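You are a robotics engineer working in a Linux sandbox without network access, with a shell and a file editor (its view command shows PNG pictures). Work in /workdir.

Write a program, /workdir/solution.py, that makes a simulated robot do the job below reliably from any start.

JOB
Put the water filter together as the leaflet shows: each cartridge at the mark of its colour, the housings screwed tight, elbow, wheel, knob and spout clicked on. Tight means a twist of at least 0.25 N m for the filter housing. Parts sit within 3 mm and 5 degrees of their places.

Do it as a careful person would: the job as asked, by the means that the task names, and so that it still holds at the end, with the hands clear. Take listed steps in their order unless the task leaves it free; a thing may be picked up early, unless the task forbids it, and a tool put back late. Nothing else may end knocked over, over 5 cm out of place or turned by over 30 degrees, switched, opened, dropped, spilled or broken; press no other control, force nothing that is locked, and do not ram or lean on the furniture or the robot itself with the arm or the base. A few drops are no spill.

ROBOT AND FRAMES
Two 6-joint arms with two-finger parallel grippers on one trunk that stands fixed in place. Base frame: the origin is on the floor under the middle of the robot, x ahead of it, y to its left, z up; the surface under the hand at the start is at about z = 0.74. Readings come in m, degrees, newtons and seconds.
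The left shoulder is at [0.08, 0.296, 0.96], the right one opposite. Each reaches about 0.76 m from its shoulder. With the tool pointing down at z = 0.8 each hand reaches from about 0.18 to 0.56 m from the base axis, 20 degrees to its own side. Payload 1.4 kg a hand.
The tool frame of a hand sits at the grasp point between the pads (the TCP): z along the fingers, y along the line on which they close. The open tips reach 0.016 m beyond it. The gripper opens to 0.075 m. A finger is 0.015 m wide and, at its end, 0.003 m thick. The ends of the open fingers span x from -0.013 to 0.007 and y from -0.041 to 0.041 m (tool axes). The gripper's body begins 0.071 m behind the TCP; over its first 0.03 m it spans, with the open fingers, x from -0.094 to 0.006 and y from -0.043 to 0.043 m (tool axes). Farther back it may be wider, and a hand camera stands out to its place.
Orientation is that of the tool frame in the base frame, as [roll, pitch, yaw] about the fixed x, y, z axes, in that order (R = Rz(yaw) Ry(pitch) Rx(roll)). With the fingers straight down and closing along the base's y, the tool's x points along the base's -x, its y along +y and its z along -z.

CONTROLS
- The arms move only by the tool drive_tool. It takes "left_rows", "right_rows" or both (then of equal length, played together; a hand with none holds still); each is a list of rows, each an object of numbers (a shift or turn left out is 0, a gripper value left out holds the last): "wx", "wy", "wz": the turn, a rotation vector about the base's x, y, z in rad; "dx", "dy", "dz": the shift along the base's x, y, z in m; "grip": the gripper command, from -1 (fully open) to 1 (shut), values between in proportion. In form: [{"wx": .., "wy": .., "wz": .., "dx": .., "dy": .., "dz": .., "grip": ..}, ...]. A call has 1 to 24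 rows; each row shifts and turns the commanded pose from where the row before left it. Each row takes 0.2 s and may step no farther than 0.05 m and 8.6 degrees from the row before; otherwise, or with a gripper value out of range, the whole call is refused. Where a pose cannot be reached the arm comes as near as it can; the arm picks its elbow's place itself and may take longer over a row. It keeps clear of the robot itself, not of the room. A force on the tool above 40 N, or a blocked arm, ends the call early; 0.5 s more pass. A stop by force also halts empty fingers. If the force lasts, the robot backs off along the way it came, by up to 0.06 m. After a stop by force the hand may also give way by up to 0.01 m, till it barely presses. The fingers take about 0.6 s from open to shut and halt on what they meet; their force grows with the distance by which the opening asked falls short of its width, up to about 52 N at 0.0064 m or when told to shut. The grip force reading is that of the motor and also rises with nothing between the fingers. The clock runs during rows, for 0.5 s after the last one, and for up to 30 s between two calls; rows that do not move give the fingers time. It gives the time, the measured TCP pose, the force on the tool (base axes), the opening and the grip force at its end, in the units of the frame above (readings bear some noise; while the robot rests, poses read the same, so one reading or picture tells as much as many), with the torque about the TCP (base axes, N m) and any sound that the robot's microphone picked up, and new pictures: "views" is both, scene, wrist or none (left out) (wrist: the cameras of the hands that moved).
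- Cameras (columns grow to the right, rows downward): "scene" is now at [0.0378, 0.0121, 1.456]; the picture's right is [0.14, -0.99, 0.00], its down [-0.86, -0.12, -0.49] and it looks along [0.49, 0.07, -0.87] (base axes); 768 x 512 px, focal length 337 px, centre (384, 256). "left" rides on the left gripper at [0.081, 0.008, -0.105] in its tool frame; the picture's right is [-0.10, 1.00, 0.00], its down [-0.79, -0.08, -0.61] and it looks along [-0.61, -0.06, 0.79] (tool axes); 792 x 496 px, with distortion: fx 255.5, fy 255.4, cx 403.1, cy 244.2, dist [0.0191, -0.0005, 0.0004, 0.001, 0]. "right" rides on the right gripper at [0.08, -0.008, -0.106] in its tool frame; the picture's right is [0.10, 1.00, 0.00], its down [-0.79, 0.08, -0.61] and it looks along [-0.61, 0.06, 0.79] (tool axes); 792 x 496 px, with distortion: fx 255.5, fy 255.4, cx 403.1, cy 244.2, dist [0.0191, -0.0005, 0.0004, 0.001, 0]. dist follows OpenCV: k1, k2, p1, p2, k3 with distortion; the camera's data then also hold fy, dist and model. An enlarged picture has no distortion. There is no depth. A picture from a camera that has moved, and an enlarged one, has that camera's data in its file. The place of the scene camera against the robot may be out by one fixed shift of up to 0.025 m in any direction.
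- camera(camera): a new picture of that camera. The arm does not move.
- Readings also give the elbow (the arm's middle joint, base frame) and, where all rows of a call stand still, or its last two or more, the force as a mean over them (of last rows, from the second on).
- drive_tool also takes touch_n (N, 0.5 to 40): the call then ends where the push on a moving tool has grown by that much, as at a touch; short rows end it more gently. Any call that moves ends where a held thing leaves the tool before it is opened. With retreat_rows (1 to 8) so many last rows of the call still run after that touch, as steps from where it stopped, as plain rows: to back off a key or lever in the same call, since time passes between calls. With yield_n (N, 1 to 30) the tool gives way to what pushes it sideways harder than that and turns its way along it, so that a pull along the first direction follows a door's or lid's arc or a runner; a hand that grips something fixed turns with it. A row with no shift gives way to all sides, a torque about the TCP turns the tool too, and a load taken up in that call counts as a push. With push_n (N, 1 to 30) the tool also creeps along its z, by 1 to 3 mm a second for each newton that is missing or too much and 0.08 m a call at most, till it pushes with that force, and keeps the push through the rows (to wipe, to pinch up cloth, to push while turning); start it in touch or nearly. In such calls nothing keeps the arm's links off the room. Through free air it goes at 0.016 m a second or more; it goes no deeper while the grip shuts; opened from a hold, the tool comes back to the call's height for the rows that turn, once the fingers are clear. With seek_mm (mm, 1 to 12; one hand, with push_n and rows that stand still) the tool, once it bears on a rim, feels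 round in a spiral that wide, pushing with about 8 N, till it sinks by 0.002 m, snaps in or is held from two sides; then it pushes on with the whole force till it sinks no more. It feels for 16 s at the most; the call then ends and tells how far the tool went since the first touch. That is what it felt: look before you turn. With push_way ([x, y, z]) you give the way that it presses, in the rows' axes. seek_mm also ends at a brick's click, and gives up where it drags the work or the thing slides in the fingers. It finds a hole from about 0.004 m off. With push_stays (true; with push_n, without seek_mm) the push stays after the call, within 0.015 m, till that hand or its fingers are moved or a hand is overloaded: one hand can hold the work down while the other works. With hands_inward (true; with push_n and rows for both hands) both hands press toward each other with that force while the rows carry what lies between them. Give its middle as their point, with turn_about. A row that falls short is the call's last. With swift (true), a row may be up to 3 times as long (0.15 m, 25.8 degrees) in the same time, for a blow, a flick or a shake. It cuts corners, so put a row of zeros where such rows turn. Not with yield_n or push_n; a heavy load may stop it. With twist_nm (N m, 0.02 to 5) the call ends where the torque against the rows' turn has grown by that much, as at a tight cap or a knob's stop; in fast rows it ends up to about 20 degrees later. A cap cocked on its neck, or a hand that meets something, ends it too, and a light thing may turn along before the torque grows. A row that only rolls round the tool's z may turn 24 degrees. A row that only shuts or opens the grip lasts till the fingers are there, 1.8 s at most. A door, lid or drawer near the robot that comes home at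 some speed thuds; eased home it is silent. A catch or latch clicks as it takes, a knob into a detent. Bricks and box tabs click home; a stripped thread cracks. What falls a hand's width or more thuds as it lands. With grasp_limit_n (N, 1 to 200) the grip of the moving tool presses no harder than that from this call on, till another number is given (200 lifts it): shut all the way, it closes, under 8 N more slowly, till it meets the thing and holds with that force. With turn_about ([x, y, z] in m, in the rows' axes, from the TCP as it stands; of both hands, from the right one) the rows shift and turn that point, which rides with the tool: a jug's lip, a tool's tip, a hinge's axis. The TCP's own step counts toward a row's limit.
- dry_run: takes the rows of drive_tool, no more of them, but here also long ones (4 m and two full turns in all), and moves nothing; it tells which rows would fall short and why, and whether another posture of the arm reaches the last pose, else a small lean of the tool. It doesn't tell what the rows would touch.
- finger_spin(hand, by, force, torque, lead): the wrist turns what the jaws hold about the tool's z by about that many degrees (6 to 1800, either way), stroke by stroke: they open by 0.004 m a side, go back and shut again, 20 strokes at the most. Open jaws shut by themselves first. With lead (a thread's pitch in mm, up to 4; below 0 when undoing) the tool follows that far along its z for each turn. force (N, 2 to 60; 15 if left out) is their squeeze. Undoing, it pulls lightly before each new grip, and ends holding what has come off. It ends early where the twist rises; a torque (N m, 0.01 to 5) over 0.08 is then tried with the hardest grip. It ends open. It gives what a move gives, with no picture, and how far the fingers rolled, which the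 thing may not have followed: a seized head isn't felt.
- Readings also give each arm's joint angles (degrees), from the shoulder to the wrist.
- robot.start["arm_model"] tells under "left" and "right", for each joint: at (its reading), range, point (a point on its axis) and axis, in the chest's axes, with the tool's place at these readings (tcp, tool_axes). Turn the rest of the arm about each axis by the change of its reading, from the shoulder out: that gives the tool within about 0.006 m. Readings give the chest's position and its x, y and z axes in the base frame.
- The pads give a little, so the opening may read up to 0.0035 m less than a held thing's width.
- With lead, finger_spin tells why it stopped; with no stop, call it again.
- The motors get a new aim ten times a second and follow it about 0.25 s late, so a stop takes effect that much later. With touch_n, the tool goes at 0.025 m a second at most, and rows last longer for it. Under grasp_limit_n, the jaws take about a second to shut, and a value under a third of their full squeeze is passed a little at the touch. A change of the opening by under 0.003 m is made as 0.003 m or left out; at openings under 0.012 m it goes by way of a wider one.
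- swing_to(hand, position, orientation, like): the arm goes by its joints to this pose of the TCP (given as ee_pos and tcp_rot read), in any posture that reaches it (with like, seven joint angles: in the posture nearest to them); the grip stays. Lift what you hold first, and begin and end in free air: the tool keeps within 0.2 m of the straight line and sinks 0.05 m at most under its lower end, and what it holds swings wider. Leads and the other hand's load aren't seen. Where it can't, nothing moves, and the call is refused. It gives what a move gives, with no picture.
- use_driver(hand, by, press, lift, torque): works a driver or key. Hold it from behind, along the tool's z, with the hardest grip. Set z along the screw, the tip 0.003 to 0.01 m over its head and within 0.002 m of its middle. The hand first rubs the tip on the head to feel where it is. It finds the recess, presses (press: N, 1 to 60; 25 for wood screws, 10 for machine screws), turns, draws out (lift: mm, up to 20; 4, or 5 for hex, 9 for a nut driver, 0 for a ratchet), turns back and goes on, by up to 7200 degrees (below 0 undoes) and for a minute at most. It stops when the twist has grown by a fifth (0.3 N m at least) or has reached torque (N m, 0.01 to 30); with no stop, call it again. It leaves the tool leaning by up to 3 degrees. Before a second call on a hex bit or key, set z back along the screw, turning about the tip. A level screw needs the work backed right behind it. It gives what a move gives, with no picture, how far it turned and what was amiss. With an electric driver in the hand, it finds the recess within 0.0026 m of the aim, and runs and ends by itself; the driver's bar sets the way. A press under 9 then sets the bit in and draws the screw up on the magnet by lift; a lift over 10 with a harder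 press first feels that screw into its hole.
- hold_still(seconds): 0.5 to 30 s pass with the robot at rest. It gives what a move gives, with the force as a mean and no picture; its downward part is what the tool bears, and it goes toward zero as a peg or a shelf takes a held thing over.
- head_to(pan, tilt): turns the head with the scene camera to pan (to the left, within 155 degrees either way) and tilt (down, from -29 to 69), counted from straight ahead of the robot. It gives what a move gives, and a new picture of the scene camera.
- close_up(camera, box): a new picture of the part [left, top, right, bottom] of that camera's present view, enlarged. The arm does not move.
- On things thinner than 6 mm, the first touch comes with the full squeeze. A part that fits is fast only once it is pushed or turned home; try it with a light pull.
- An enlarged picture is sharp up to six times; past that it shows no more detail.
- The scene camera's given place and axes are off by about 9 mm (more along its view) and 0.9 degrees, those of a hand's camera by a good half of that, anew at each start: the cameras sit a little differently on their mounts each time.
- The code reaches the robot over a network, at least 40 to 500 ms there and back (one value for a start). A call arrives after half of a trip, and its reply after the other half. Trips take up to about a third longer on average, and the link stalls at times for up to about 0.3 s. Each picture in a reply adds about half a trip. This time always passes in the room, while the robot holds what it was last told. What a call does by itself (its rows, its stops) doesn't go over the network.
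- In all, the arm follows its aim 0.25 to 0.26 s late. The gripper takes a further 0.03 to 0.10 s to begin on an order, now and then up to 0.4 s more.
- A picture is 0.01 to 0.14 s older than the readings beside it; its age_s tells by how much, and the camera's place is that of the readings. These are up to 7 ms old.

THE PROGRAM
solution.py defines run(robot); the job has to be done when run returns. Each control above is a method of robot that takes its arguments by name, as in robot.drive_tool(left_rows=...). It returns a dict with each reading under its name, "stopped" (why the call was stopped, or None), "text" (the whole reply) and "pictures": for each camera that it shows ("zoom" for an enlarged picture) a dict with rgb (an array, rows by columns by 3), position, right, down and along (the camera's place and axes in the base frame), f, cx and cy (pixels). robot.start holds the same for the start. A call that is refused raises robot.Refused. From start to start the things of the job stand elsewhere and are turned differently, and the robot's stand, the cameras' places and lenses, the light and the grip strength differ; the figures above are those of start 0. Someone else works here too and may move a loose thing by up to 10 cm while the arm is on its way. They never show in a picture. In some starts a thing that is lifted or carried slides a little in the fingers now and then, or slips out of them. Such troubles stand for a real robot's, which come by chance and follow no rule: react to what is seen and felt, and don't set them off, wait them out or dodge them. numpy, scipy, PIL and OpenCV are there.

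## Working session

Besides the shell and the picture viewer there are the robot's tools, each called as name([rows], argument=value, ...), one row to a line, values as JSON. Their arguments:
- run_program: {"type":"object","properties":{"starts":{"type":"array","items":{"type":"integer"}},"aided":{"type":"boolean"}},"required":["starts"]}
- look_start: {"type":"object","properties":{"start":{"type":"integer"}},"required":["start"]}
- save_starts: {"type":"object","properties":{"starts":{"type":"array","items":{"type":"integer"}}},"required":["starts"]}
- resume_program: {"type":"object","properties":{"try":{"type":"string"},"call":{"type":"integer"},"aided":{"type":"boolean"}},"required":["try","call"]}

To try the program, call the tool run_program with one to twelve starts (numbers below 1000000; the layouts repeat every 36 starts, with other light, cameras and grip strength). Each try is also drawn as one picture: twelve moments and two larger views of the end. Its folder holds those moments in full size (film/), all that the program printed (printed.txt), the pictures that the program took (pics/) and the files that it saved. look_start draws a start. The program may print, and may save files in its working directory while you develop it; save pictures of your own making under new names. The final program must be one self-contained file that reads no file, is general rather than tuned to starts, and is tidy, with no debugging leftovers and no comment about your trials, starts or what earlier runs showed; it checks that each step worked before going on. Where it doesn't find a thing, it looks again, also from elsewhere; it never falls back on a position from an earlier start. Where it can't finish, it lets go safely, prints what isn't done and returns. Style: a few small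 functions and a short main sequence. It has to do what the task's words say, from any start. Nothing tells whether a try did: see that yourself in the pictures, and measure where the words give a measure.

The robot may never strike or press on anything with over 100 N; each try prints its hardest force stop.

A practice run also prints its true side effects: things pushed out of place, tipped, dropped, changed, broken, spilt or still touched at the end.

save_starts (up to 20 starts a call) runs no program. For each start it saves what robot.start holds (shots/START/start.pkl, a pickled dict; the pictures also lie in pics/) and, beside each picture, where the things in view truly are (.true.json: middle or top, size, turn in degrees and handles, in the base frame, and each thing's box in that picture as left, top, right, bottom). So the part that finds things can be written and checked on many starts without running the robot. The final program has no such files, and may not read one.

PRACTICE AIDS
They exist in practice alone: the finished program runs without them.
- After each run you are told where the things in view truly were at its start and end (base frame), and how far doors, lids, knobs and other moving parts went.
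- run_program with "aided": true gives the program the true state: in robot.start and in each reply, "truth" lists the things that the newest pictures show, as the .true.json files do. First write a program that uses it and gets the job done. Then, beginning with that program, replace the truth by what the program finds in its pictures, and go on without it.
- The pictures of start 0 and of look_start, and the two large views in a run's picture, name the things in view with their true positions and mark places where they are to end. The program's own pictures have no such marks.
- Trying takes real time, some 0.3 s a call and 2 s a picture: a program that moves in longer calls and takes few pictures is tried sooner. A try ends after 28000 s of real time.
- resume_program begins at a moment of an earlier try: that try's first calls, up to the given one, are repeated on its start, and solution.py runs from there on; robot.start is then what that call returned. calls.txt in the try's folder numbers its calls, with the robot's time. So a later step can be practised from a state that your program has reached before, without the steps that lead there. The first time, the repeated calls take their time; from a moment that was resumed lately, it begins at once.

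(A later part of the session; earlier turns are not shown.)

```bash
cd /workdir && cat src/parts.py src/arm.py
```

```text
# ---------------------------------------------------------------- the kit (sizes in mm, z up as mounted)

DECK = 35
NECKS = (-100, -15, 70)
# Colours are lightness, red less green and blue less green, in logs and counted from the table's.
WHITE, BLACK, GREY, WOOD = (0.45, 0.13, -0.11), (-0.8, 0.1, -0.06), (-0.1, 0.12, -0.07), (-0.2, 0.37, -0.41)
LEAF, NAVY, SCARLET, LEMON = (-0.5, -0.41, -0.46), (-0.65, -0.14, 0.23), (-0.46, 0.75, -0.34), (-0.05, 0.3, -0.95)
UPRIGHT, INVERTED, ON_SIDE, ON_OTHER_SIDE = rx(np.radians([0, 180, 90, -90]))


class Kind:
    """A sort of thing: its shape, its colour at some dots, the ways it can lie and the ways to hold it."""

    def __init__(self, name, shape, colour, dots, lies=(UPRIGHT,), grips=(), round_=False, blanks=np.zeros((0, 3))):
        self.name, self.shape, self.colour, self.round = name, shape, np.array(colour), round_
        self.dots, self.blanks, self.corners = np.array(dots) * MM, np.array(blanks) * MM, shape.corners()
        self.middle = (self.corners.min(0) + self.corners.max(0)) / 2
        self.radius = norm(self.corners - self.middle).max()
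        self.lies = [pose(R, np.r_[-(R @ self.middle)[:2], -(self.corners @ R[2]).min()]) for R in lies]
        self.grips, self.large = list(grips), self.radius > 0.12

    def layings(self, count):
        """Its poses on a level surface, turned in so many ways where that makes a difference."""
        return np.vstack([pose(rz(circle(1 if self.round and abs(lie[2, 2]) > 0.9 else count))) @ lie for lie in self.lies])


class Grip:
    """A way to hold: the pads' point `pad` lies at `at`, the tool's axes are R, and the jaws close to `width`."""

    def __init__(self, at, R, pad, width, cost=0.0, play=18):
        self.T = shift(*at) @ pose(R) @ shift(-pad[0], 0, -pad[1])
        self.width, self.opening, self.cost = width * MM, min(75, width + play) * MM, cost
        self.at, self.pad = np.array(at) * MM, np.array([pad[0], 0, pad[1]]) * MM


def grips(at, pad, width, leans, headings=(0,), **more):
    return [Grip(at, tool_axes(h * DEG, lean * DEG), pad, width, **more) for h in headings for lean in leans]


def hoop(radius, *heights):
    return np.vstack([rz(circle(8))[..., 0] * radius + z * UP for z in heights])


def base_kind():
    shape = Shape(box((-198, 198), (-58, 58), (2, DECK - 2))).frame((0, 0, DECK - 5), (195, 55), 2, LIGHT, 1, 5)
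    for x, y, r, h in [(x, 0, 5.7, 24) for x in NECKS] + [(-170, 28, 4.8, 14), (-170, -28, 2.8, 8), (160, -28, 3.8, 12)]:
        at = shift(x, y, DECK)
        shape.lathe([(0, 0), (r, 0), (r, h - 1.2), (r - 1.2, h), (0, h)], DARK, at).solids.append(Tube(0, h - 1, r, at=at))
    for x in NECKS:
        at = shift(x, 0, DECK)
        shape.lathe([(23, 16), (20.3, 16), (20.3, 0)], LIGHT, at, {1: LIGHT}).solids.append(Tube(-2, 16, 23, 20.3, at))
        shape.frame((x, -46, DECK + 0.2), (17, 7), 1, DARK)
    at = shift(160, 30, DECK)
    shape.lathe([(12, 0), (12, 22), (8, 22), (7, 21)], ANY, at, {1: ANY, 2: ANY}).solids.append(Tube(-2, 22, 12, at=at))
    dots = np.r_[lattice((-190, -140, -57, 28, 120, 188), (-48, 0, 48), DECK)]
    blanks = np.r_[lattice((-222, 222), (-40, 0, 40), DECK), lattice((-150, -50, 50, 150), (-90, 90), DECK / 2)]
    return Kind("base", shape, WHITE, dots, blanks=blanks)


def leaflet_kind():
    def on_sheet(xs, heights):
        return lattice(xs, 0, heights) @ rx(30 * DEG)

    shape = Shape(Block(np.r_[lattice((-212, 212), (1, 200), 0), on_sheet((-212, 212), 300) + (0, 1, 0)]))
    shape.line((-208, 0, 0), (208, 0, 0), -UP, YELLOW)
    for side in (-1, 1):
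        shape.line(*on_sheet(211 * side, (3, 130)), (side, 0, 0), YELLOW)
    dots = np.r_[on_sheet(np.linspace(-200, 200, 9), 9), on_sheet((-200, 200), (45, 90, 130))]
    blanks = np.r_[lattice(np.linspace(-200, 200, 7), -16, 0), on_sheet((-226, 226), (10, 50, 90))]
    return Kind("leaflet", shape, WHITE, dots, blanks=blanks)


def rest_kind():
    shape = Shape(box((-135, 135), (-22, 22), (0, 4)), *[box((-135, 135), ys, (0, 13.9)) for ys in ((-15, -9), (9, 15))])
    shape.frame((0, 0, 4), (135, 22), 3, YELLOW, 1).frame((0, 0, 0), (135, 22), 3, YELLOW, -1)
    return Kind("seal rest", shape, WOOD, lattice((-128, -90, -45, 0, 45, 90, 128), (-12, 0, 12), 14),
                blanks=lattice((-148, 148), (-15, 15), 5))


def block_kind():
    shape = Shape(Tube(0, 33, 40)).lathe([(0, 0), (40, 0), (40, 33), (0, 33)], YELLOW, creases={2: ANY})
    return Kind("spout block", shape, WOOD, np.r_[hoop(33, 33), hoop(40, 15)], round_=True)


def ring_kind():
    shape = Shape(Tube(0, 3.5, 29.3, 25.3)).lathe([(25.3, 3.5), (25.3, 0), (29.5, 0), (29.5, 3.5), (25.3, 3.5), (25.3, 0)], RED)
    ways = [way for y in (27.4, -27.4) for pad, cost in (((2.5, 12), 0), ((3, 14.8), 1))
            for way in grips((0, y, 2), pad, 4, range(0, 51, 10), cost=cost, play=9)]
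    return Kind("ring", shape, SCARLET, hoop(27.4, 3.5), grips=ways, round_=True)


def cartridge_kind(name, colour, cue):
    profile = [(6.3, 10), (6.3, 2), (8, 0), (18.9, 0), (18.9, 6), (18.3, 6), (18.3, 84), (18.9, 84), (18.9, 90), (8, 90), (6.3, 88), (6.3, 80)]
    shape = Shape(Tube(0, 90, 18.4, 8)).lathe(profile, cue, creases={1: ANY, 3: ANY, 8: ANY, 10: LIGHT}, skip=(4, 5, 6, 7))
    ways = grips((0, 0, 68), (-3, 0), 36, range(-60, 76, 15))
    return Kind(name, shape, colour, np.r_[hoop(18, 10, 45, 80), hoop(13, 0, 90)], (UPRIGHT, ON_SIDE), ways, True)


def housing_kind():
    shape = Shape(Tube(0, 16, 28.7, 24), Tube(16, 97, 27.7, 24), Tube(94, 98, 27), Tube(98, 118.5, 18.3))
    shape.lathe([(26.8, 2), (26.8, 0), (28.9, 0), (28.9, 15.8)], BLUE).band(28.9, 15.8, -1, BLUE)
    shape.lathe([(28.8, 15.8), (27.7, 94.1)], ANY).band(27.7, 94.1, 1, BLUE)
    shape.lathe([(27.7, 94.1), (27.7, 97.5), (26.2, 99.2), (18.6, 99.2), (18.6, 117.5), (17, 119.3), (0, 119.3)], BLUE)
    ways = [way for lean in range(-120, 121, 15) for way in grips((0, 0, 76), (-3, 0), 56, [lean], cost=max(0, lean - 60) / 25)]
    return Kind("housing", shape, NAVY, np.r_[hoop(28, 8, 97), hoop(18.5, 110), hoop(10, 120)], (UPRIGHT, ON_SIDE, INVERTED), ways, True)


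def dial_kind(name, colour, cue, r, h, pads):
    shape = Shape(Tube(0, h - 0.5, r)).lathe([(0, 0), (r, 0), (r, h - 1.4), (r - 1.2, h), (0, h)], cue, creases={3: ANY})
    ways = [way for z, pad, cost in pads for way in grips((0, 0, z), pad, 2 * r, range(-60, 91, 10), cost=cost)]
    return Kind(name, shape, colour, np.r_[hoop(0.7 * r, 0, h), hoop(r, h / 2)], (UPRIGHT, INVERTED, ON_SIDE), ways, True)


def elbow_kind():
    at = shift(0, 0, 25) @ pose(ry(math.pi / 2))
    shape = Shape(Tube(0, 33, 9.5, 6.4), Tube(12, 33, 9.5), Tube(0, 20, 8, at=at), Tube(20, 24, 6.4, at=at))
    shape.lathe([(5.1, 10), (5.1, 1.4), (6.4, 0), (9.5, 0), (9.5, 32.2), (7.7, 34), (0, 34)], ANY, creases={1: ANY, 3: ANY})
    shape.lathe([(8, 6), (8, 20), (6.4, 20), (6.4, 24), (3.4, 24), (3.4, 22)], ANY, at, {4: LIGHT})
    ways = grips((7.25, 0, 25), (1, 10), 33.5, (-90, -75, -60, -42, -30, -15, 0, 15, 30, 45, 55, 62, 75, 90), (90, -90))
    ways += grips((2, 0, 24), (-2, 4), 19, range(-60, 61, 15), (0, 180))
    ways += [Grip((0, 0, 17), lie.T @ tool_axes(h * DEG, lean * DEG), (2, 11), 34)
             for lie in (ON_SIDE, ON_OTHER_SIDE) for h in (0, 180) for lean in (0, 15, 30, 45)]
    dots = np.r_[hoop(9.5, 4, 17, 30), apply(at, hoop(8, 12, 19) * MM) / MM]
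    return Kind("elbow", shape, GREY, dots, (ON_SIDE, ON_OTHER_SIDE, UPRIGHT), ways)


def spout_kind():
    shape = Shape(Tube(0, 40, 6), Tube(40, 66, 9), Tube(66, 126, 4))
    shape.lathe([(0, 0), (6, 0), (6, 40), (9, 40), (9, 66), (4, 70), (4, 126)], ANY, skip=(5,))
    arch = [np.array([40 - 40 * math.cos(a), 0, 126 + 40 * math.sin(a)]) for a in np.radians(range(0, 181, 30))]
    arch.append(np.array([80, 0, 110]))
    for a, b in zip(arch, arch[1:]):
        at = pose(turn_onto(UP, b - a), a * MM)
        shape.lathe([(4, 0), (4, norm(b - a))], ANY, at).solids.append(Tube(0, norm(b - a), 4, at=at))
    shape.lathe([(0, 0), (4, 0), (4, 2)], ANY, shift(*arch[-1]))
    ways = grips((0, 0, 54), (-3, 3), 18, (-30, -15, 50, 60, 75), range(0, 360, 15))
    ways += grips((0, 0, 54), (0, 10), 18, (60, 68, 75, 90), (90, -90), cost=0.3)
    ways += grips((0, 0, 88), (-3, 3), 8, (72, 85), range(0, 360, 15), cost=1)
    ways += grips((0, 0, 88), (0, 10), 8, (72, 85), (90, -90), cost=1.3)
    return Kind("spout", shape, GREY, np.r_[hoop(9, 50, 60), hoop(4, 85, 110), arch + lattice(0, 4.5, 0), arch - lattice(0, 4.5, 0)], (ON_SIDE, ON_OTHER_SIDE), ways)


BASE, LEAFLET, REST, BLOCK = base_kind(), leaflet_kind(), rest_kind(), block_kind()
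RING, HOUSING, ELBOW, SPOUT = ring_kind(), housing_kind(), elbow_kind(), spout_kind()
CARTRIDGES = [cartridge_kind("white cartridge", WHITE, ANY), cartridge_kind("black cartridge", BLACK, DARK),
              cartridge_kind("green cartridge", LEAF, GREEN)]
WHEEL = dial_kind("wheel", LEMON, YELLOW, 13.7, 13, [(8, (2, 12), 0)])
KNOB = dial_kind("knob", BLACK, DARK, 14.7, 22, [(13, (0, 8), 0), (15, (1, 10), 0.3)])
# Ways to hold a part that stands on its seat, in order to turn it there.
HANDLES = {HOUSING: grips((0, 0, 113.5), (0, 8), 37.4, (20, 30, 40, 50), range(0, 360, 15), play=15),
           SPOUT: SPOUT.grips + grips((80, 0, 119), (0, 8), 8, (30, 45, 60, 75), range(0, 360, 15), cost=0.3)}
# Ways to press a part home, where not all will do; a ring is pushed down by a fingertip on either side of its neck.
PRESSES = {SPOUT: [way for way in SPOUT.grips if way.width > 0.01],
           RING: [way for turn in range(-45, 46, 15)
                  for way in grips((0, 0, 4.5), (0, 16), 51, (0, 15, 30), (turn, turn + 180), cost=abs(turn) / 15, play=0)]}


def finger_shape(width):
    """The fingers' edges as the hand's camera sees them, in the tool's frame."""
    shape = Shape()
    for side in (1, -1):
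        back = [(6.2, side * (width / 2 + t), z) for z, t in zip((9, 2, -8, -16, -26, -36, -46), (3.7, 5.1, 6.6, 9.1, 13.4, 17.6, 21.8))]
        face = [(x, side * (width / 2 - 0.8 - x * 0.058), z) for x, z in ((-2, 13.2), (-6, 11.9), (-11, 7.8), (-17, 3.7), (-25, -5.2), (-35, -16.9))]
        for chain, out in ((back, side), (face, -side)):
            for a, b in zip(chain, chain[1:]):
                shape.line(a, b, (0, out, 0), DARK)
        shape.line((6.2, side * (width / 2 + 0.4), 15.2), (6.2, side * (width / 2 + 2), 15.2), (1, 0, 1), DARK)
    return shape


# A finger in sections from tip to root: z, the x where it ends on its far side, and its thickness.
FINGER = [(16, 0, 3), (9, -11, 4), (-8, -28, 7), (-28, -46, 14.5), (-48, -62, 23)]
PALM = Shape(box((-85, -3), (-43, 43), (-85, -65)), box((-92, -73), (-18, 18), (-115, -85)),
             Tube(-195, -85, 29, at=shift(-44, 0, 0)), box((-20, 55), (-14, 14), (-130, -112)))


def jaws_shape(width):
    shape = Shape()
    for side in (1, -1):
        rings = [[(x, side * (width / 2 + y), z) for x, y in ((6.5, -0.5), (6.5, t + 0.5), (far, -0.5), (far, t * 0.7))]
                 for z, far, t in FINGER]
        shape.solids += [Block(a + b) for a, b in zip(rings, rings[1:])]
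        shape.solids.append(box((-94, 6), (side * width / 2, side * (width / 2 + 26)), (-65, -48)))
    return shape


def hand_probes():
    """Balls that wrap the hand: place, side of the finger that each rides on, and radius."""
    balls = []
    for side in (1, -1):
        for z in (16, 12, 6, -1, -8, -18, -28, -38, -48):
            far, t = [np.interp(-z, *np.array(FINGER)[:, [0, k]].T * [[-1], [1]]) for k in (1, 2)]
            for x in np.linspace(6.2, far, 2 + int(-far / 14)):
                balls += [(x, side * y, z, side, max(0, -z * 0.04)) for y in (0, t * (1 - 0.3 * (6.2 - x) / (6.2 - far)))]
        balls += [(x, side * y, -58, side, 8) for x in np.linspace(-87, -1, 8) for y in (7, 17)]
    balls += [(x, y, -76, 0, 12) for x in np.linspace(-80, -8, 5) for y in np.linspace(-32, 32, 5)]
    balls += [(-44, 0, z, 0, 33) for z in (-110, -140, -170)] + [(-80, 0, -100, 0, 23)]
    balls += [(x, 0, -121, 0, 12) for x in (0, 20, 40, 60)] + [(88, y, -117, 0, 20) for y in (-7, 7)]
    balls = np.array(balls, float)
    return balls[:, :3] * MM, balls[:, 3], balls[:, 4] * MM


PROBES, PROBE_SIDES, PROBE_RADII = hand_probes()


# ---------------------------------------------------------------- the arms and cameras

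ROW_KEYS = ("dx", "dy", "dz", "wx", "wy", "wz")
OPEN = 0.075
STIFFNESS = np.array([80.0, 80, 80, 10, 10, 10])
# What an arm's model may be out by: joint zeros, sag, the foot's pose and the camera's pose.
ARM_DOUBT = np.r_[np.array([1, 1.2, 1.2, 3.5, 3.5, 3.5]) * DEG, np.array([0.15, 0.2, 1, 1.2]) * DEG,
                  [15 * MM] * 3, [0.7 * DEG] * 3, [5 * MM] * 3, [0.5 * DEG] * 3]


class Setback(Exception):
    """A step has gone wrong, and may be tried again."""


class Eye:
    """A camera; its pose is known once the robot has been calibrated."""

    def __init__(self, cell, name):
        self.cell, self.name, self.picture = cell, name, cell.robot.start["pictures"][name]

    def lens(self):
        return Lens(self.picture, self.camera())

    def whole(self):
        return View(self.cell.robot.camera(camera=self.name)["pictures"][self.name], self.camera(), self.screens())

    def zoom(self, points, border, detail=0.3 * MM):
        """An enlarged view of the points and a border round them, with no finer pixels there than `detail`."""
        lens = self.lens()
        uv = lens.pixels(np.vstack([points + border * way for way in (*lens.T[:3, :2].T, *-lens.T[:3, :2].T)])).clip(0, lens.size)
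        finest = detail * lens.f[0] / norm(np.mean(points, 0) - lens.eye)
        size = lens.size * np.clip(max(finest, (np.ptp(uv, axis=0) / lens.size).max()), 1 / 6, 1)
        low = ((uv.min(0) + uv.max(0) - size) / 2).clip(0, lens.size - size)
        if size[0] > 0.85 * lens.size[0]:
            return self.whole()
        reply = self.cell.robot.close_up(camera=self.name, box=[int(v) for v in (*low, *(low + size))])
        return View(reply["pictures"]["zoom"], lens.T, self.screens())

    def screens(self):
        return [body for arm in self.cell.arms for body in arm.bodies()]


class Head(Eye):
    def __init__(self, cell):
        super().__init__(cell, "scene")
        self.mount, self.level_known = np.eye(4), False

    def turn(self, pan, tilt):
        self.picture = self.cell.robot.head_to(pan=pan, tilt=tilt)["pictures"]["scene"]

    def camera(self):
        return camera_pose(self.picture) @ self.mount

    def level(self, X):
        """Corrects the camera's pose so that X, as seen by it, stands level on the table; gives X corrected."""
        C = self.camera()
        fix = nudged(np.eye(4), np.r_[0, 0, 0, rotvec(turn_onto(X[:3, 2], UP))], C[:3, 3])
        fix = raised(fix, TABLE - (fix @ X)[2, 3])
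        self.mount, self.level_known = self.mount @ inv(C) @ fix @ C, True
        return fix @ X


class Arm(Eye):
    """An arm with its hand and camera. Joint angles are those read; poses are the true ones."""

    def __init__(self, cell, hand):
        super().__init__(cell, hand)
        self.errors, self.sightings, self.held, self.way, self.heard = np.zeros(len(ARM_DOUBT)), [], None, None, ""
        self.note(cell.robot.start)
        self.aim = self.q
        self.mount = inv(pose_of(cell.robot.start, hand)) @ camera_pose(self.picture)

    def note(self, reply):
        self.q = inverse(self.name, pose_of(reply, self.name))
        self.width, self.squeeze = reply[self.name + "_gripper_width"], reply[self.name + "_gripper_force"]
        self.force, self.torque = np.array(reply[self.name + "_ft_force"]), np.array(reply[self.name + "_ft_torque"])

    def sag(self, q, errors):
        weight = torques(self.name, q, -10 * UP, [-0.044, 0, -0.11])
        return errors[:6] + weight * np.r_[0, errors[6:10], 0]

    def foot(self, errors):
        return nudged(np.eye(4), errors[10:16], FOOT[self.name])

    def tool(self, q=None, errors=None):
        q, errors = self.q if q is None else q, self.errors if errors is None else errors
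        return self.foot(errors) @ forward(self.name, q + self.sag(q, errors))[0]

    def camera(self, q=None, errors=None):
        errors = self.errors if errors is None else errors
        return self.tool(q, errors) @ nudged(self.mount, errors[16:], self.mount[:3, 3])

    def joints(self, T):
        true = inverse(self.name, inv(self.foot(self.errors)) @ T)
        return true - self.sag(true - self.sag(true, self.errors), self.errors)

    def links(self, q):
        """The elbow, wrist and cross joints."""
        return apply(self.foot(self.errors), forward(self.name, q + self.errors[:6])[1][..., 2:5, :])

    def balls(self, q, opening):
        """Balls that wrap the hand, the wrist and the forearm: places and radii."""
        hand = apply(self.tool(q), PROBES + np.multiply.outer(opening, np.outer(PROBE_SIDES, [0, 0.5, 0])))
        mix = np.array([(0.8, 0.2, 0), (0.6, 0.4, 0), (0.4, 0.6, 0), (0.2, 0.8, 0), (0, 1, 0), (0, 0.5, 0.5), (0, 0, 1)])
        return np.concatenate([hand, mix @ self.links(q)], -2), np.r_[PROBE_RADII, [0.055] * 7]

    def bodies(self):
        T, (elbow, wrist, cross) = self.tool(), self.links(self.q)
        limbs = [Tube(-30, norm(b - a) / MM + 30, r, at=pose(turn_onto(UP, b - a), a))
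                 for a, b, r in ((FOOT[self.name], elbow, 60), (elbow, wrist, 50), (wrist, cross, 45))]
        return [(jaws_shape(self.width / MM), T), (PALM, T), (Shape(*limbs), np.eye(4))]

    def sight(self, fit, X, camera, floor, fingers=False):
        """Refines the arm's model by a fit of a thing whose pose X is known."""
        whiten = inv(np.linalg.cholesky(fit.covariance + floor @ floor.T))
        self.sightings.append((self.q, X @ inv(fit.X) @ camera, fit.pivot, whiten, fingers))
        q, seen, pivot, whiten, fingers = map(np.array, zip(*self.sightings))

        def misfit(x):
            errors = x * ARM_DOUBT
            frame = np.where(fingers[:, None, None], inv(self.tool(q, errors)), np.eye(4))
            steps = step_between(seen, frame @ self.camera(q, errors), pivot)
            return np.r_[x, np.einsum("nij,nj->ni", whiten, steps).ravel()]

        self.errors = least_squares(misfit, self.errors / ARM_DOUBT, ftol=1e-4).x * ARM_DOUBT

    def drive(self, path, free=True, grip=None, **guard):
        """Plays joint angles as rows, and gives whether the guard stopped them.

        In free air, the next rows make up for most of what these fell short.
        """
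        for first in range(0, len(path), 24):
            T = forward(self.name, np.vstack([self.aim, path[first:first + 24]]))[0]
            rows = [dict(zip(ROW_KEYS, map(float, step))) for step in step_between(T[:-1], T[1:], T[:-1, :3, 3])]
            if grip is not None:
                rows[0]["grip"] = float(1 - 2 * min(grip, OPEN) / OPEN)
            reply = self.cell.robot.drive_tool(**{self.name + "_rows": rows}, **guard)
            for arm in self.cell.arms:
                arm.note(reply)
            self.aim = self.q if reply["stopped"] else path[first:first + 24][-1]
            self.heard += reply.get("heard") or ""
            if reply["stopped"] and not guard:
                raise Setback(f"the {self.name} arm was stopped: {reply['stopped']}")
            if reply["stopped"]:
                return True
        if free:
            self.aim = self.aim + 0.6 * (self.q - self.aim)
        return False

    def follow(self, path, pace=1.0, **options):
        """Goes smoothly through a dense path of joint angles; pace 1 is the fastest."""
        path = path + np.outer(np.linspace(1, 0, len(path)), self.aim - path[0])
        T = forward(self.name, path)[0]
        step = step_between(T[:-1], T[1:], T[:-1, :3, 3])
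        effort = np.max([norm(step[:, :3]) / 0.045, norm(step[:, 3:]) / 0.135, np.abs(np.diff(path, axis=0)).max(1) / 0.18], 0)
        gone = np.r_[0, np.cumsum(effort / pace + 1e-9)]
        t = np.linspace(0, 1, 2 + int(1.35 * gone[-1]))[1:]
        t = gone[-1] * (t + 0.65 * t * (1 - t) * (2 * t - 1))
        return self.drive(np.array([np.interp(t, gone, column) for column in path.T]).T, **options)

    def line(self, A, B, count=12):
        step = step_between(A, B, A[:3, 3])
        return self.joints(np.array([nudged(A, step * t, A[:3, 3]) for t in np.linspace(0, 1, count)]))

    def glide(self, T, pace=0.25, **options):
        path = self.line(self.tool(), T)
        if margin(path).min() < -0.03:
            raise Setback(f"the {self.name} arm cannot reach there")
        return self.follow(path, pace, **options)

    def settle(self, T, point, within=0.8 * MM, tries=5, upright=1.0):
        """Brings a point of the tool to where it is at pose T; the joints' friction leaves a new error each time."""
        for _ in range(tries):
            if norm(apply(self.tool() - T, point) * (1, 1, upright)) < within:
                break
            self.glide(T)

    def press(self, T, point, force):
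        """Aims so far beyond pose T that the soft joints exert the force there, at a point of the tool."""
        q = self.joints(T)
        self.follow(through(self.aim, q + torques(self.name, q, force, point) / STIFFNESS), 0.4, free=False)

    def jaws(self, opening):
        self.drive(self.aim[None], False, opening)
```

```bash
cd /workdir && cat src/survey.py src/plan.py
```

```text
# ---------------------------------------------------------------- finding things

TINT = np.array([[1 / 3, 1, 0], [1 / 3, -1, -1], [1 / 3, 0, 1]], np.float32)


class Thing:
    """One thing of the kit. Its pose counts from its carrier: the base, the arm that holds it, or nothing."""

    def __init__(self, cell, kind):
        self.cell, self.kind = cell, kind
        self.forget()

    def forget(self):
        self.carrier, self.local, self.fast = None, None, False

    @property
    def X(self):
        return self.frame() @ self.local

    def frame(self):
        return np.eye(4) if self.carrier is None else self.carrier.tool() if isinstance(self.carrier, Arm) else self.carrier.X

    def put(self, X, carrier=None):
        self.carrier = carrier
        self.local = inv(self.frame()) @ X

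    @property
    def middle(self):
        return apply(self.X, self.kind.middle)

    @property
    def body(self):
        return self.kind.shape, self.X


def tints(view):
    """Each pixel's colour as counted from the table's."""
    spots = lattice(np.arange(0.24, 0.76, 0.02), np.arange(-0.56, 0.57, 0.02), TABLE)
    colours = sample(view.log, view.pixels(spots[view.shows(spots)])[None])[0]
    blueness = colours[:, 2] - colours[:, 0]
    table = np.median(colours[blueness >= np.percentile(blueness, 55)], 0)
    return (view.log - table) @ TINT


def likeness(tint, colour):
    """From 0 to 1, how near tints come to a colour."""
    tolerance = np.r_[0.33, [0.025 + 0.22 * norm(colour[1:])] * 2] + [0, 0.015, 0.015] * np.array(colour[0] < -0.7)
    return np.exp(-0.5 * (((tint - colour) / tolerance) ** 2).sum(-1)).astype(np.float32)


def table_top(view):
    """The table's outline, as far as the view shows it."""
    spots = np.stack(np.meshgrid(np.arange(0.05, 1.0, 0.01), np.arange(-0.9, 0.9, 0.01), TABLE, indexing="ij"), -1)[:, :, 0]
    tint = sample(tints(view), view.pixels(spots))
    plain = (np.abs(tint) < (0.5, 0.05, 0.05)).all(-1) & view.shows(spots)
    plain = cv2.morphologyEx(plain.astype(np.uint8), cv2.MORPH_OPEN, np.ones((3, 3)))
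    _, labels, stats, _ = cv2.connectedComponentsWithStats(plain)
    return ConvexHull(spots[(plain > 0) & (stats[labels, cv2.CC_STAT_AREA] > 150)][:, :2]).equations


def inside(outline, points):
    """How far points lie inside an outline."""
    return -(points[..., :2] @ outline[:, :2].T + outline[:, 2]).max(-1)


def colour_map(kind, view, known):
    """From 0 to 1, how like the kind's colour each pixel is; 0 on the known bodies."""
    like = likeness(tints(view), kind.colour)
    for shape, X in known:
        for solid in shape.solids:
            cv2.fillConvexPoly(like, cv2.convexHull(view.pixels(apply(X, solid.corners)).round().astype(np.int32)), 0)
    return cv2.GaussianBlur(like, (0, 0), 0.8)


def seen_dots(kind, X, eye):
    dots = apply(X, kind.dots)
    return dots[~hidden([(kind.shape, X)], dots, eye)]


def proposals(kind, view, spots, like, count):
    """Up to so many poses, at different spots and likeliest first, at which the view has the kind's colour."""
    near = cv2.dilate(like, np.ones((5, 5)))
    scores, poses = [0.12], [np.zeros((4, 4))]
    for turned in kind.layings(60 if kind.large else 12):
        dots, blanks = seen_dots(kind, turned, view.eye - spots.mean(0)), apply(turned, kind.blanks)
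        at = spots[sample(near, view.pixels((spots + dots[len(dots) // 2])[:, None]))[:, 0] > 0.15] if len(dots) > 4 else []
        if len(at):
            values = sample(like, view.pixels(at[:30000, None] + np.r_[dots, blanks]))
            score = values[:, :len(dots)].mean(1) - values[:, len(dots):].sum(1) / max(1, len(blanks))
            best = np.argsort(-score)[:300]
            scores += list(score[best])
            poses += list(pose(p=at[best]) @ turned)
    scores, poses, chosen = np.array(scores), np.array(poses), []
    sights = unit(apply(poses, kind.middle) - view.eye)
    while len(chosen) < count and scores.argmax():
        chosen.append(poses[scores.argmax()])
        apart = norm(sights - sights[scores.argmax()])[1:] * norm(chosen[-1][:3, 3] - view.eye)
        scores[1:][apart < min(0.7 * kind.radius, 0.06)] = 0
    return chosen


def lookalikes(kind, X, view):
    """The ways in which a kind may lie where the view shows something like pose X, each laid on the edges there."""
    middle, spread = apply(X, kind.middle), doubt(np.array([400, 400, 15]) * kind.radius, (1, 1, 5))
    sight, level, found = middle - view.eye, apply(X, kind.corners)[:, 2].min(), []
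    for Y in kind.layings(24):
        height = level + apply(Y, kind.middle)[2]
        pivot = middle + sight * (height - middle[2]) / sight[2]
        Y = pose(p=np.r_[pivot[:2], level]) @ Y
        trace = Trace(view, kind.shape, Y, pivot)
        if len(trace.uv) > 20:
            step, score = search(trace, spread)
            found.append((score, nudged(Y, step, pivot)))
    return [Y for _, Y in sorted(found, key=lambda option: -option[0])[:6]]


class Cell:
    """The robot, and what it knows of the things on the table."""

    def __init__(self, robot):
        self.robot, self.arms, self.outline = robot, [], None
        self.arms, self.head = [Arm(self, hand) for hand in SIDE], Head(self)
        new = partial(Thing, self)
        self.base, self.leaflet, self.rest, self.block, self.wheel, self.knob, self.elbow, self.spout = map(
            new, (BASE, LEAFLET, REST, BLOCK, WHEEL, KNOB, ELBOW, SPOUT))
        self.rings, self.cartridges, self.housings = [list(map(new, kinds)) for kinds in ([RING] * 3, CARTRIDGES, [HOUSING] * 3)]
        self.things = [self.base, self.leaflet, self.rest, self.block, *self.rings, *self.housings, *self.cartridges,
                       self.wheel, self.knob, self.spout, self.elbow]

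    def other(self, arm):
        return self.arms[arm is self.arms[0]]

    def bodies(self, *without):
        return [thing.body for thing in self.things if thing.local is not None and thing not in without
                and (thing.carrier is not self.base or self.base.local is not None)]

    def fit(self, thing, guess, views, spread, pivot=None):
        """Fits a thing in views in which other things may hide it."""
        others = self.bodies(thing) if thing is not self.leaflet else []
        pivot = apply(guess, thing.kind.middle) if pivot is None else pivot
        return Fit(thing.kind.shape, guess, [view.behind(others) for view in views], pivot, spread)

    def spots(self, thing):
        """The places where a thing may be: on the table, or on top of something."""
        step = 0.008 if thing.kind.large else 0.006
        spots = lattice(np.arange(0.1, 0.95, step), np.arange(-0.8, 0.8, step), TABLE)
        spots = spots[inside(self.outline, spots) > 0]
        for under, half, height in ((self.rest, (0.14, 0.03), 14), (self.base, (0.2, 0.06), DECK)):
            if under.local is not None and thing.kind.grips:
                spots[(np.abs(apply(inv(under.X), spots)[:, :2]) < half).all(1), 2] += height * MM
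        return spots

    def find(self, thing, eye, view):
        """Looks for a thing in a view and checks each likely place in an enlarged one."""
        kind, fits = thing.kind, []
        backdrops = [other for other in self.things if other.kind.large and likeness(other.kind.colour, kind.colour) < 0.15]
        like = colour_map(kind, view, self.bodies(thing, *backdrops) + view.screens)
        places = [[X] for X in proposals(kind, view, self.spots(thing), like, 6)]
        if kind is SPOUT and self.block.local is not None:
            places.insert(0, in_block(self.block, 24))
        for guesses in places:
            close = eye.zoom(np.vstack([apply(X, kind.corners) for X in guesses]), 0.02 + min(0.04, 0.6 * kind.radius))
            spread = doubt((4, 4, 1.5), (1, 1, 6))
            if kind.large:
                guesses += [guesses[0] @ pose(rz(math.pi))] * (kind is BASE)
                spread = doubt((20, 20, 1.5), (0.5, 0.5, 4)) if self.head.level_known else doubt(12, (1, 1, 3))
            elif len(guesses) == 1:
                guesses = lookalikes(kind, guesses[0], close.behind(self.bodies(thing)))
            for fit in [self.fit(thing, X, [close], spread) for X in guesses]:
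                fit.colour = sample(like, view.pixels(seen_dots(kind, fit.X, view.eye))[None]).mean()
                fits += [fit] * bool(fit.colour > 0.1)
            if max(map(merit, fits), default=0) > 0.7:
                break
        best = max(fits, key=merit, default=None)
        if best is not None and merit(best) > 0.55:
            thing.put(best.X)
        return best


def in_block(block, count):
    """The spout's poses in its block, where it leans towards its outlet."""
    return list(pose(p=block.X[:3, 3]) @ pose(rz(circle(count))) @ shift(-1.3, 0, 4) @ pose(ry(4 * DEG)))


def merit(fit):
    return fit.share * min(1, fit.count / 60) + 1e-4 * fit.count


# ---------------------------------------------------------------- planning

REGRIP, SLACK = 3.0, 0.008
LEEWAY = 2 * MM + 0.06 * norm(PROBES - (0.003, 0, 0.016))
TRUNK = Shape(box((-300, 165), (-425, 425), (0, 895)), box((-90, 50), (-70, 70), (895, 1600))), np.eye(4)


def clearance(arm, q, opening, bodies, load=None):
    """For each posture, how far the arm and the points that it carries stay from the bodies and the table."""
    points, radii = arm.balls(q, opening)
    if load is not None:
        points, radii = np.concatenate([points, apply(arm.tool(q), load)], -2), np.r_[radii, np.zeros(len(load))]
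    return (np.minimum(gaps(bodies, points), points[..., 2] - TABLE) - radii).min(-1)


def load_of(arm):
    return None if arm.held is None else apply(arm.held.local, arm.held.kind.corners)


def obstacles(arm, *without):
    return arm.cell.bodies(arm.held, *without) + arm.cell.other(arm).bodies() + [TRUNK]


def through(*stops):
    """A dense path through the given joint angles."""
    legs = [np.linspace(a, b, 2 + int(np.abs(b - a).max() / 0.035))[1:] for a, b in zip(stops, stops[1:])]
    return np.vstack([stops[0], *legs])


def route(arm, goal, bodies):
    """A path of joint angles to the goal that keeps the arm and its load clear of the bodies."""
    room = partial(clearance, arm, opening=arm.width, bodies=bodies, load=load_of(arm))
    ends = np.array([arm.q, goal])
    near = room(ends) - 1.5 * MM

    def lifted(q, height):
        T = arm.tool(q)
        inward = unit((FOOT[arm.name] - T[:3, 3]) * [1, 1, 0])
        return arm.joints(pose(p=height * (UP + 0.5 * inward)) @ T)

    rng = np.random.default_rng(0)
    detours = [[]] + [[lifted(arm.q, a), lifted(goal, b)] for h in (0.03, 0.06, 0.1, 0.16) for a, b in ((h, 0), (0, h), (h, h))]
    for _ in range(120):
        a, b = [lifted(q, h) for q, h in zip(ends, rng.uniform(0, 0.15, 2))]
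        detours.append([a, (a + b) / 2 + rng.normal(size=6) * 0.3 - [0, 0.3, 0, 0, 0, 0], b])
    for wanted in (0.025, 0.01):
        for vias in detours:
            path = through(arm.q, *vias, goal)
            if margin(path).min() >= min(0, margin(ends).min()) - 0.01:
                tool = arm.tool(path)[:, :3, 3]
                needed = np.min([gap + 0.2 * norm(tool - end) for gap, end in zip(near, tool[[0, -1]])], 0).clip(max=wanted)
                if (room(path) >= needed).all():
                    return path
    raise Setback(f"no free way for the {arm.name} arm")


def travel(arm, T, *extra):
    goal = arm.joints(T)
    if np.abs(goal - arm.q).max() > 1.5 * DEG:
        arm.follow(route(arm, goal, obstacles(arm) + list(extra)), 0.8)


def park(arm, *extra):
    """Moves an arm to its side, out of the head camera's view."""
    side = SIDE[arm.name]
    travel(arm, pose(tool_axes(1.4 * side), (0.12, 0.58 * side, 1.0)), *extra)


def lookouts(arm, points, count, rng):
    """Postures, as unlike as can be, from which the hand's camera sees the points from well clear of everything."""
    n, middle = 3000, points.mean(0)
    heading = bearing(middle - FOOT[arm.name]) + rng.uniform(-0.7, 0.7, n)
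    R = tool_axes(heading, rng.uniform(0.1, 1.0, n)) @ rz(rng.uniform(-0.5, 0.5, n))
    q = arm.joints(pose(R, middle * [1, 1, 0] + rng.uniform((-0.25, -0.25, 0.88), (0.05, 0.25, 1.02), (n, 3))))
    q = q[margin(q) > 0.2]
    C = arm.camera(q)
    seen = np.array([Lens(arm.picture, T).shows(points, 50).mean() for T in C])
    q = q[(seen > 0.75) & (norm(C[:, :3, 3] - middle) < 0.36)][:250]
    q = q[clearance(arm, q, OPEN, obstacles(arm)) > 0.045]
    chosen = list(q[np.argsort(norm(q - q.mean(0)))[:1]]) if len(q) else []
    while 0 < len(chosen) < count:
        chosen.append(q[norm(q[:, None] - chosen).min(1).argmax()])
    return chosen


def above(T, far=0.085):
    """A pose on the way to T, from above and behind."""
    return pose(p=far * unit(UP - T[..., :3, 2])) @ T


def stances(arm, thing, X, ways, rise, slack=OPEN, spin=True):
    """For each pose X of a thing and each way to hold it: how awkward that is, and the tool's pose."""
    spins = pose(rz(circle(24 if thing.kind.round and spin else 1)))
    T = X[:, None, None] @ spins @ np.array([way.T for way in ways])[:, None]
    cost = np.full(T.shape[:3], np.inf)
    at = np.nonzero((T[..., 2, 2] < 0.1) & (np.abs(T[..., 2, 1]) < 0.55) & (margin(inverse(arm.name, T)) > -0.05))
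    q = arm.joints(np.stack([T[at], above(T[at], 0.03), above(T[at]), raised(T[at], rise)], 1))
    room = margin(q).min(1)
    at, q, room = tuple(index[room > 0.05] for index in at), q[room > 0.05], room[room > 0.05]
    opening = np.array([min(way.opening, way.width + slack) for way in ways])[at[1]]
    points, radii = arm.balls(q, opening[:, None])
    own = gaps([(thing.kind.shape, np.eye(4))], apply(inv(X)[at[0], None], points[:, :3]))
    gap = np.minimum(gaps(arm.cell.bodies(thing) + [TRUNK], points), points[..., 2] - TABLE)
    gap[:, :3] = np.minimum(gap[:, :3], own + 3 * MM)
    tightness = (np.r_[LEEWAY, [0.012] * 7] / (gap - radii).clip(1e-5)).max((1, 2))
    cost[at] = np.where(tightness < 3, tightness ** 2 + 0.1 / room + 3 * T[at][:, 2, 1] ** 2 + 0.3 * np.abs(q[:, 0, 4:]).sum(1), np.inf)
    best = cost.argmin(2)[..., None]
    return np.take_along_axis(cost, best, 2)[..., 0] + [way.cost for way in ways], np.take_along_axis(T, best[..., None, None], 2)[:, :, 0]


def free_places(cell, thing):
    """Poses in which a thing could be put down between the arms, clear of everything."""
    kind = thing.kind
    spots = lattice(np.arange(0.26, 0.6, 0.02), np.arange(-0.5, 0.5, 0.02), TABLE)
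    room = np.minimum(gaps(cell.bodies(thing), spots + UP * 0.005, 0.15), inside(cell.outline, spots))
    chosen = []
    for i in np.argsort(norm(spots - (0.35, 0, TABLE)) * 0.1 - room.clip(max=kind.radius + 0.05)):
        if room[i] > 0.6 * kind.radius + 0.02 and all(norm(spots[i] - spot) > 0.075 for spot in chosen) and len(chosen) < 24:
            chosen.append(spots[i])
    X = (pose(p=chosen)[:, None] @ [X for X in kind.layings(12) if X[2, 2] > -0.9]).reshape(-1, 4, 4)
    corners = apply(X, kind.corners)
    return X[np.minimum(gaps(cell.bodies(thing), corners), inside(cell.outline, corners)).min(1) > 0.015]


def swivels(thing, seat):
    """The angles by which a thing can stand turned on its seat and from there be turned back past its neighbours."""
    if thing.kind is not SPOUT:
        return np.zeros(1)
    cell, angles = thing.cell, np.radians(np.outer((1, -1), np.arange(15, 271, 15)))
    room = gaps(cell.bodies(thing, cell.base), apply(cell.base.X @ seat @ pose(rz(angles)), thing.kind.corners)).min(-1)
    return np.r_[0, angles[np.cumprod(room > 0.012, 1) > 0]]


class Plan:
    """The least awkward way to bring a thing to its seat, putting it down and taking it anew where that helps."""

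    def __init__(self, thing, seat, rise):
        self.cell, self.thing, self.rise, angles = thing.cell, thing, rise, swivels(thing, seat)
        self.seats, self.turning = self.cell.base.X @ seat @ pose(rz(angles)), (angles != 0) * REGRIP + np.abs(angles)
        self.places, self.rest = np.zeros((0, 4, 4)), np.zeros(0)

    def widen(self):
        """Adds the places on the table, each with the cost of the rest of the way from there."""
        ways, arms = self.thing.kind.grips, self.cell.arms
        seating = {arm: self.seating(arm, ways)[0].min(0) for arm in arms}
        self.places = free_places(self.cell, self.thing)
        self.handling = {arm: stances(arm, self.thing, self.places, ways, 0.04)[0] for arm in arms}
        self.rest = np.full(len(self.places), np.inf)
        for _ in range(3):
            self.rest = REGRIP + np.min([(self.handling[arm] + self.onward(arm, seating[arm])).min(1) for arm in arms], 0)

    def seating(self, arm, ways):
        cost, T = stances(arm, self.thing, self.seats, ways, self.rise, SLACK)
        return cost + self.turning[:, None], T

    def onward(self, arm, seating):
        """For each way to hold, the cost of the rest of the way."""
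        return np.minimum(seating, (self.handling[arm] + self.rest[:, None]).min(0)) if len(self.places) else seating

    def take(self):
        """The arm, the way to hold and the tool's pose with which to pick the thing up."""
        ways, options = self.thing.kind.grips, []
        for arm in self.cell.arms:
            cost, T = stances(arm, self.thing, self.thing.X[None], ways, 0.05)
            options += zip(cost[0] + self.onward(arm, self.seating(arm, ways)[0].min(0)), [arm] * len(ways), ways, T[0])
        cost, *choice = min(options, key=lambda option: option[0])
        if cost > 2.5 * REGRIP and not len(self.places):
            self.widen()
            return self.take() if len(self.places) else choice
        if cost == np.inf:
            raise Setback(f"the {self.thing.kind.name} is out of reach")
        return choice

    def bring(self, arm):
        """Whether the thing, as it is held, goes to its seat now, and its pose there or at a place on the table."""
        way = copy.copy(arm.way)
        way.T = inv(self.thing.local)
        cost, T = self.seating(arm, [way])
        if cost.min() == np.inf and not len(self.places):
            self.widen()
        if len(self.places):
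            more = stances(arm, self.thing, self.places, [way], 0.04)
            cost, T = np.r_[cost, more[0] + self.rest[:, None]], np.r_[T, more[1]]
        if cost.min() == np.inf:
            raise Setback(f"there is nowhere to take the {self.thing.kind.name}")
        return cost.argmin() < len(self.seats), T[cost.argmin(), 0] @ self.thing.local


def best_hold(thing, ways, spin=True):
    """The arm and the way to hold that get at a thing on its seat most easily."""
    options = []
    for arm in thing.cell.arms:
        cost, T = stances(arm, thing, thing.X[None], ways, 0, spin=spin)
        options += zip(cost[0], [arm] * len(ways), ways, T[0])
    cost, arm, way, T = min(options, key=lambda option: option[0])
    if cost == np.inf:
        raise Setback(f"no hand gets at the {thing.kind.name}")
    thing.put(T @ inv(way.T), thing.carrier)
    return arm, way


def stroke(thing, ways, angle):
    """The arm and the way to hold that turn a thing on its seat furthest towards the angle, and how far that is."""
    angles, options = np.linspace(0, angle, 2 + int(abs(angle) / (15 * DEG))), []
    for arm in thing.cell.arms:
        cost = np.maximum.accumulate(stances(arm, thing, thing.X @ pose(rz(angles)), ways, 0, spin=False)[0])
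        merits = (3 * np.abs(angles) + REGRIP * (angles == angle))[:, None] - cost
        i, j = np.unravel_index(merits[1:].argmax(), merits[1:].shape)
        options.append((merits[i + 1, j], arm, ways[j], angles[i + 1]))
    best, *choice = max(options, key=lambda option: option[0])
    if best == -np.inf:
        raise Setback(f"no hand gets at the {thing.kind.name}")
    return choice
```

```bash
cd /workdir && cat src/work.py
```

```text
# ---------------------------------------------------------------- handling


def close_view(eye, thing):
    return eye.zoom(apply(thing.X, thing.kind.corners), 0.02, 0.2 * MM)


def look(arm, thing, spread):
    """Refines a thing's pose with the hand's camera."""
    fit = arm.cell.fit(thing, thing.X, [close_view(arm, thing)], spread)
    if fit.share < 0.5:
        raise Setback(f"the {thing.kind.name} is not where it was")
    thing.put(fit.X, thing.carrier)


def look_in_hand(arm):
    """Refines the pose of what the hand holds; gives how far it has slid."""
    thing, T = arm.held, arm.tool()
    X, view, pad = thing.X, close_view(arm, thing), apply(T, arm.way.pad)
    firm = arm.cell.fit(thing, X, [view], doubt((1.5, 0.7, 1.5), (1.5, 2.5, 1.5), T[:3, :3]), pad)
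    loose = arm.cell.fit(thing, X, [view], doubt((6, 1, 6), (2, 12, 2), T[:3, :3]), pad)
    fit = loose if loose.share > firm.share + 0.08 else firm
    if fit.share < 0.45:
        raise Setback(f"the {thing.kind.name} has shifted in the fingers")
    thing.put(fit.X, arm)
    return norm(apply(fit.X - X, thing.kind.corners)).max()


def look_at_base(arm, seat, spread):
    """Refines the base's pose round a seat with the hand's camera, or with the head's if that sees too little."""
    base = arm.cell.base
    patch = seat[:3, 3] * (1, 1, 0) + lattice((-0.05, 0.05), (-0.04, 0.04), DECK * MM)
    for eye, points, spread in ((arm, patch, spread), (arm.cell.head, BASE.corners, doubt((2, 2, 0.5), (0.2, 0.2, 0.5)))):
        fit = arm.cell.fit(base, base.X, [eye.zoom(apply(base.X, points), 0.02)], spread, apply(base.X, seat[:3, 3]))
        if fit.count >= 60 and fit.share > 0.6:
            return base.put(fit.X)
    if fit.count >= 60:
        raise Setback("the base is not where it was")


def approach(arm, thing, way):
    """Brings the open fingers round a thing."""
    park(arm.cell.other(arm))
    travel(arm, above(thing.X @ way.T))
    arm.jaws(way.opening)
    look(arm, thing, doubt((5, 5, 1.2), (0.7, 0.7, 5)))
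    arm.glide(above(thing.X @ way.T, 0.03))
    look(arm, thing, doubt((1.5, 1.5, 1), (0.5, 0.5, 2)))
    arm.glide(thing.X @ way.T, 0.15)
    arm.settle(thing.X @ way.T, way.pad, 1.2 * MM, 3)


def grips_it(arm, way):
    return max(way.width - 4.5 * MM, 0.8 * MM) < arm.width < way.width + 3 * MM


def shut(arm, thing, way):
    arm.jaws(0)
    say('gripped', thing.kind.name, arm.width / MM, 'err', apply(inv(thing.X @ way.T) @ arm.tool(), way.pad) / MM - way.pad / MM)
    if not grips_it(arm, way):
        arm.jaws(way.opening)
        raise Setback(f"the fingers missed the {thing.kind.name}")


def take(arm, thing, way):
    """Grips a thing, which the fingers centre between them."""
    approach(arm, thing, way)
    shut(arm, thing, way)
    thing.put(thing.X, arm)
    thing.local = pose(p=(0, -apply(thing.local, way.at)[1], 0)) @ thing.local
    arm.held, arm.way, arm.heard = thing, way, ""


def pick(thing, arm, way, T):
    thing.put(T @ inv(way.T))
    take(arm, thing, way)
    T = arm.tool()
    for height in (0.008, 0.02, 0.05):
        arm.glide(raised(T, height), 0.2)
    if not grips_it(arm, way):
        raise Setback(f"the {thing.kind.name} has slipped from the fingers")


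def let_go(arm, carrier=None):
    arm.held.put(arm.held.X, carrier)
    arm.held = None
    withdraw(arm, arm.way)


def withdraw(arm, way):
    arm.jaws(np.clip(way.width + SLACK, 0.013, way.opening))
    arm.glide(above(arm.tool(), 0.07), 0.2)


def holding_at(arm, X, height=0.0):
    """The tool's pose with which the held thing is so high over pose X."""
    return raised(X, height) @ inv(arm.held.local)


def descend(arm, X, start, load):
    """Lowers the held thing towards pose X till something bears the load; gives how high over X it then is."""
    borne = []
    for height in np.arange(start - 3 * MM, -0.01, -3 * MM):
        arm.glide(holding_at(arm, X, height), 0.1, free=False)
        borne.append(arm.force[2])
        say('   down %.0f' % (height / MM), (arm.held.X - X)[:3, 3] / MM, arm.force)
        if borne[-1] - borne[0] > load:
            break
    return (arm.held.X - X)[2, 3]


def bear_down(arm, T, force):
    """Presses the held thing down at tool pose T, with as little push aside as the weakest joint allows."""
    foot, forces = arm.held.local[:3, 3], force * lattice(*[np.linspace(-0.5, 0.5, 11)] * 2, -1)
    lag = np.abs(torques(arm.name, arm.joints(T), forces[:, None], foot) / STIFFNESS).max(1)
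    arm.press(T, foot, forces[(norm(forces[:, :2]) + 5 * (lag / DEG - 8.5).clip(0)).argmin()])


def set_down(arm, X):
    """Puts the held thing on the table at pose X."""
    thing = arm.held
    travel(arm, holding_at(arm, X, 0.03))
    look_in_hand(arm)
    arm.glide(holding_at(arm, X, 0.01), 0.2)
    height = descend(arm, X, 0.01, 2.5)
    bear_down(arm, holding_at(arm, X, height), 0.5)
    let_go(arm)
    thing.put(pose(X[:3, :3], np.r_[thing.X[:2, 3], X[2, 3]]))
    look(arm, thing, doubt((2, 2, 1.2), (0.7, 0.7, 4)))


def fetch(thing, seat, depth):
    """Brings a thing over its seat; gives the arm, and the seat turned as the thing is."""
    plan = Plan(thing, seat, depth + 0.012)
    for _ in range(7):
        if not isinstance(thing.carrier, Arm):
            choice = plan.take()
            say('take', thing.kind.name, choice[0].name, desc(choice[2]), choice[1].at / MM)
            pick(thing, *choice)
        arm = thing.carrier
        final, X = plan.bring(arm)
        say('bring', final, desc(holding_at(arm, X)), X[:3, 3])
        if not final:
            set_down(arm, X)
            continue
        turned = inv(thing.cell.base.X) @ X
        travel(arm, holding_at(arm, X, depth + 0.025))
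        look_at_base(arm, seat, doubt(3, 0.7))
        if look_in_hand(arm) < 4 * MM:
            return arm, pose(rz(bearing(turned[:3, 0])), seat[:3, 3])
    raise Setback(f"the {thing.kind.name} could not be brought to its place")


def line_up(arm, seat, height):
    """Brings the held thing to a height over its seat, by what the hand's camera shows of both."""
    base = arm.cell.base
    arm.glide(holding_at(arm, base.X @ seat, height + 2 * MM))
    look_at_base(arm, seat, doubt(1.5, 0.4))
    look_in_hand(arm)
    arm.settle(holding_at(arm, base.X @ seat, height), arm.held.local[:3, 3], upright=0.3)
    state(arm, arm.held, seat, 'lined up')


def insert(arm, seat, depth):
    """Lowers the held thing onto its seat, trying a little to each side if it lands on the rim."""
    base = arm.cell.base
    for aside in (np.zeros(3), *rz(circle(5))[..., 0] * 1.6):
        line_up(arm, shift(*aside) @ seat, depth + 4 * MM)
        height = descend(arm, base.X @ shift(*aside) @ seat, depth + 4 * MM, 2 + 330 * depth)
        bear_down(arm, holding_at(arm, base.X @ seat, height), 1)
        if height < depth / 2:
            return
    raise Setback(f"the {arm.held.kind.name} does not go on")


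def push_home(arm, seat, forces):
    """Presses the held thing onto its seat harder and harder, till it clicks."""
    thing, T = arm.held, holding_at(arm, arm.cell.base.X @ seat)
    for force in forces:
        bear_down(arm, T, force)
        state(arm, arm.held, seat, 'press %d' % force)
        listen(arm, thing)
        if thing.fast:
            break
    bear_down(arm, T, 1)
    state(arm, arm.held, seat, 'relaxed')


def listen(arm, thing):
    """Notes whether a thing has last clicked on or popped off."""
    on, off, arm.heard = arm.heard.rfind("snap"), arm.heard.rfind("pop"), ""
    thing.fast = thing.fast if on == off else on > off


def measure(arm, thing, seat, spread):
    """How far a thing on the base is from its seat, as a shift and a turn in the base's axes."""
    look_at_base(arm, seat, doubt(1.5, 0.4))
    look(arm, thing, spread)
    state(arm, thing, seat, 'measured')
    return step_between(seat, thing.local, seat[:3, 3])


def wind(arm, thing, way, start, end, pace, down=0.0, **options):
    """Turns the hand about the axis of a thing on its seat, pressing down."""
    q = arm.joints(thing.X @ pose(rz(np.linspace(start, end, 16))) @ way.T)
    return arm.follow(q + torques(arm.name, q, -down * UP, way.pad) / STIFFNESS, pace, free=not down, **options)


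def twist(arm, thing):
    """The torque with which a thing resists being turned clockwise."""
    return (arm.torque + np.cross((arm.tool() - thing.X)[:3, 3], arm.force))[2]
```

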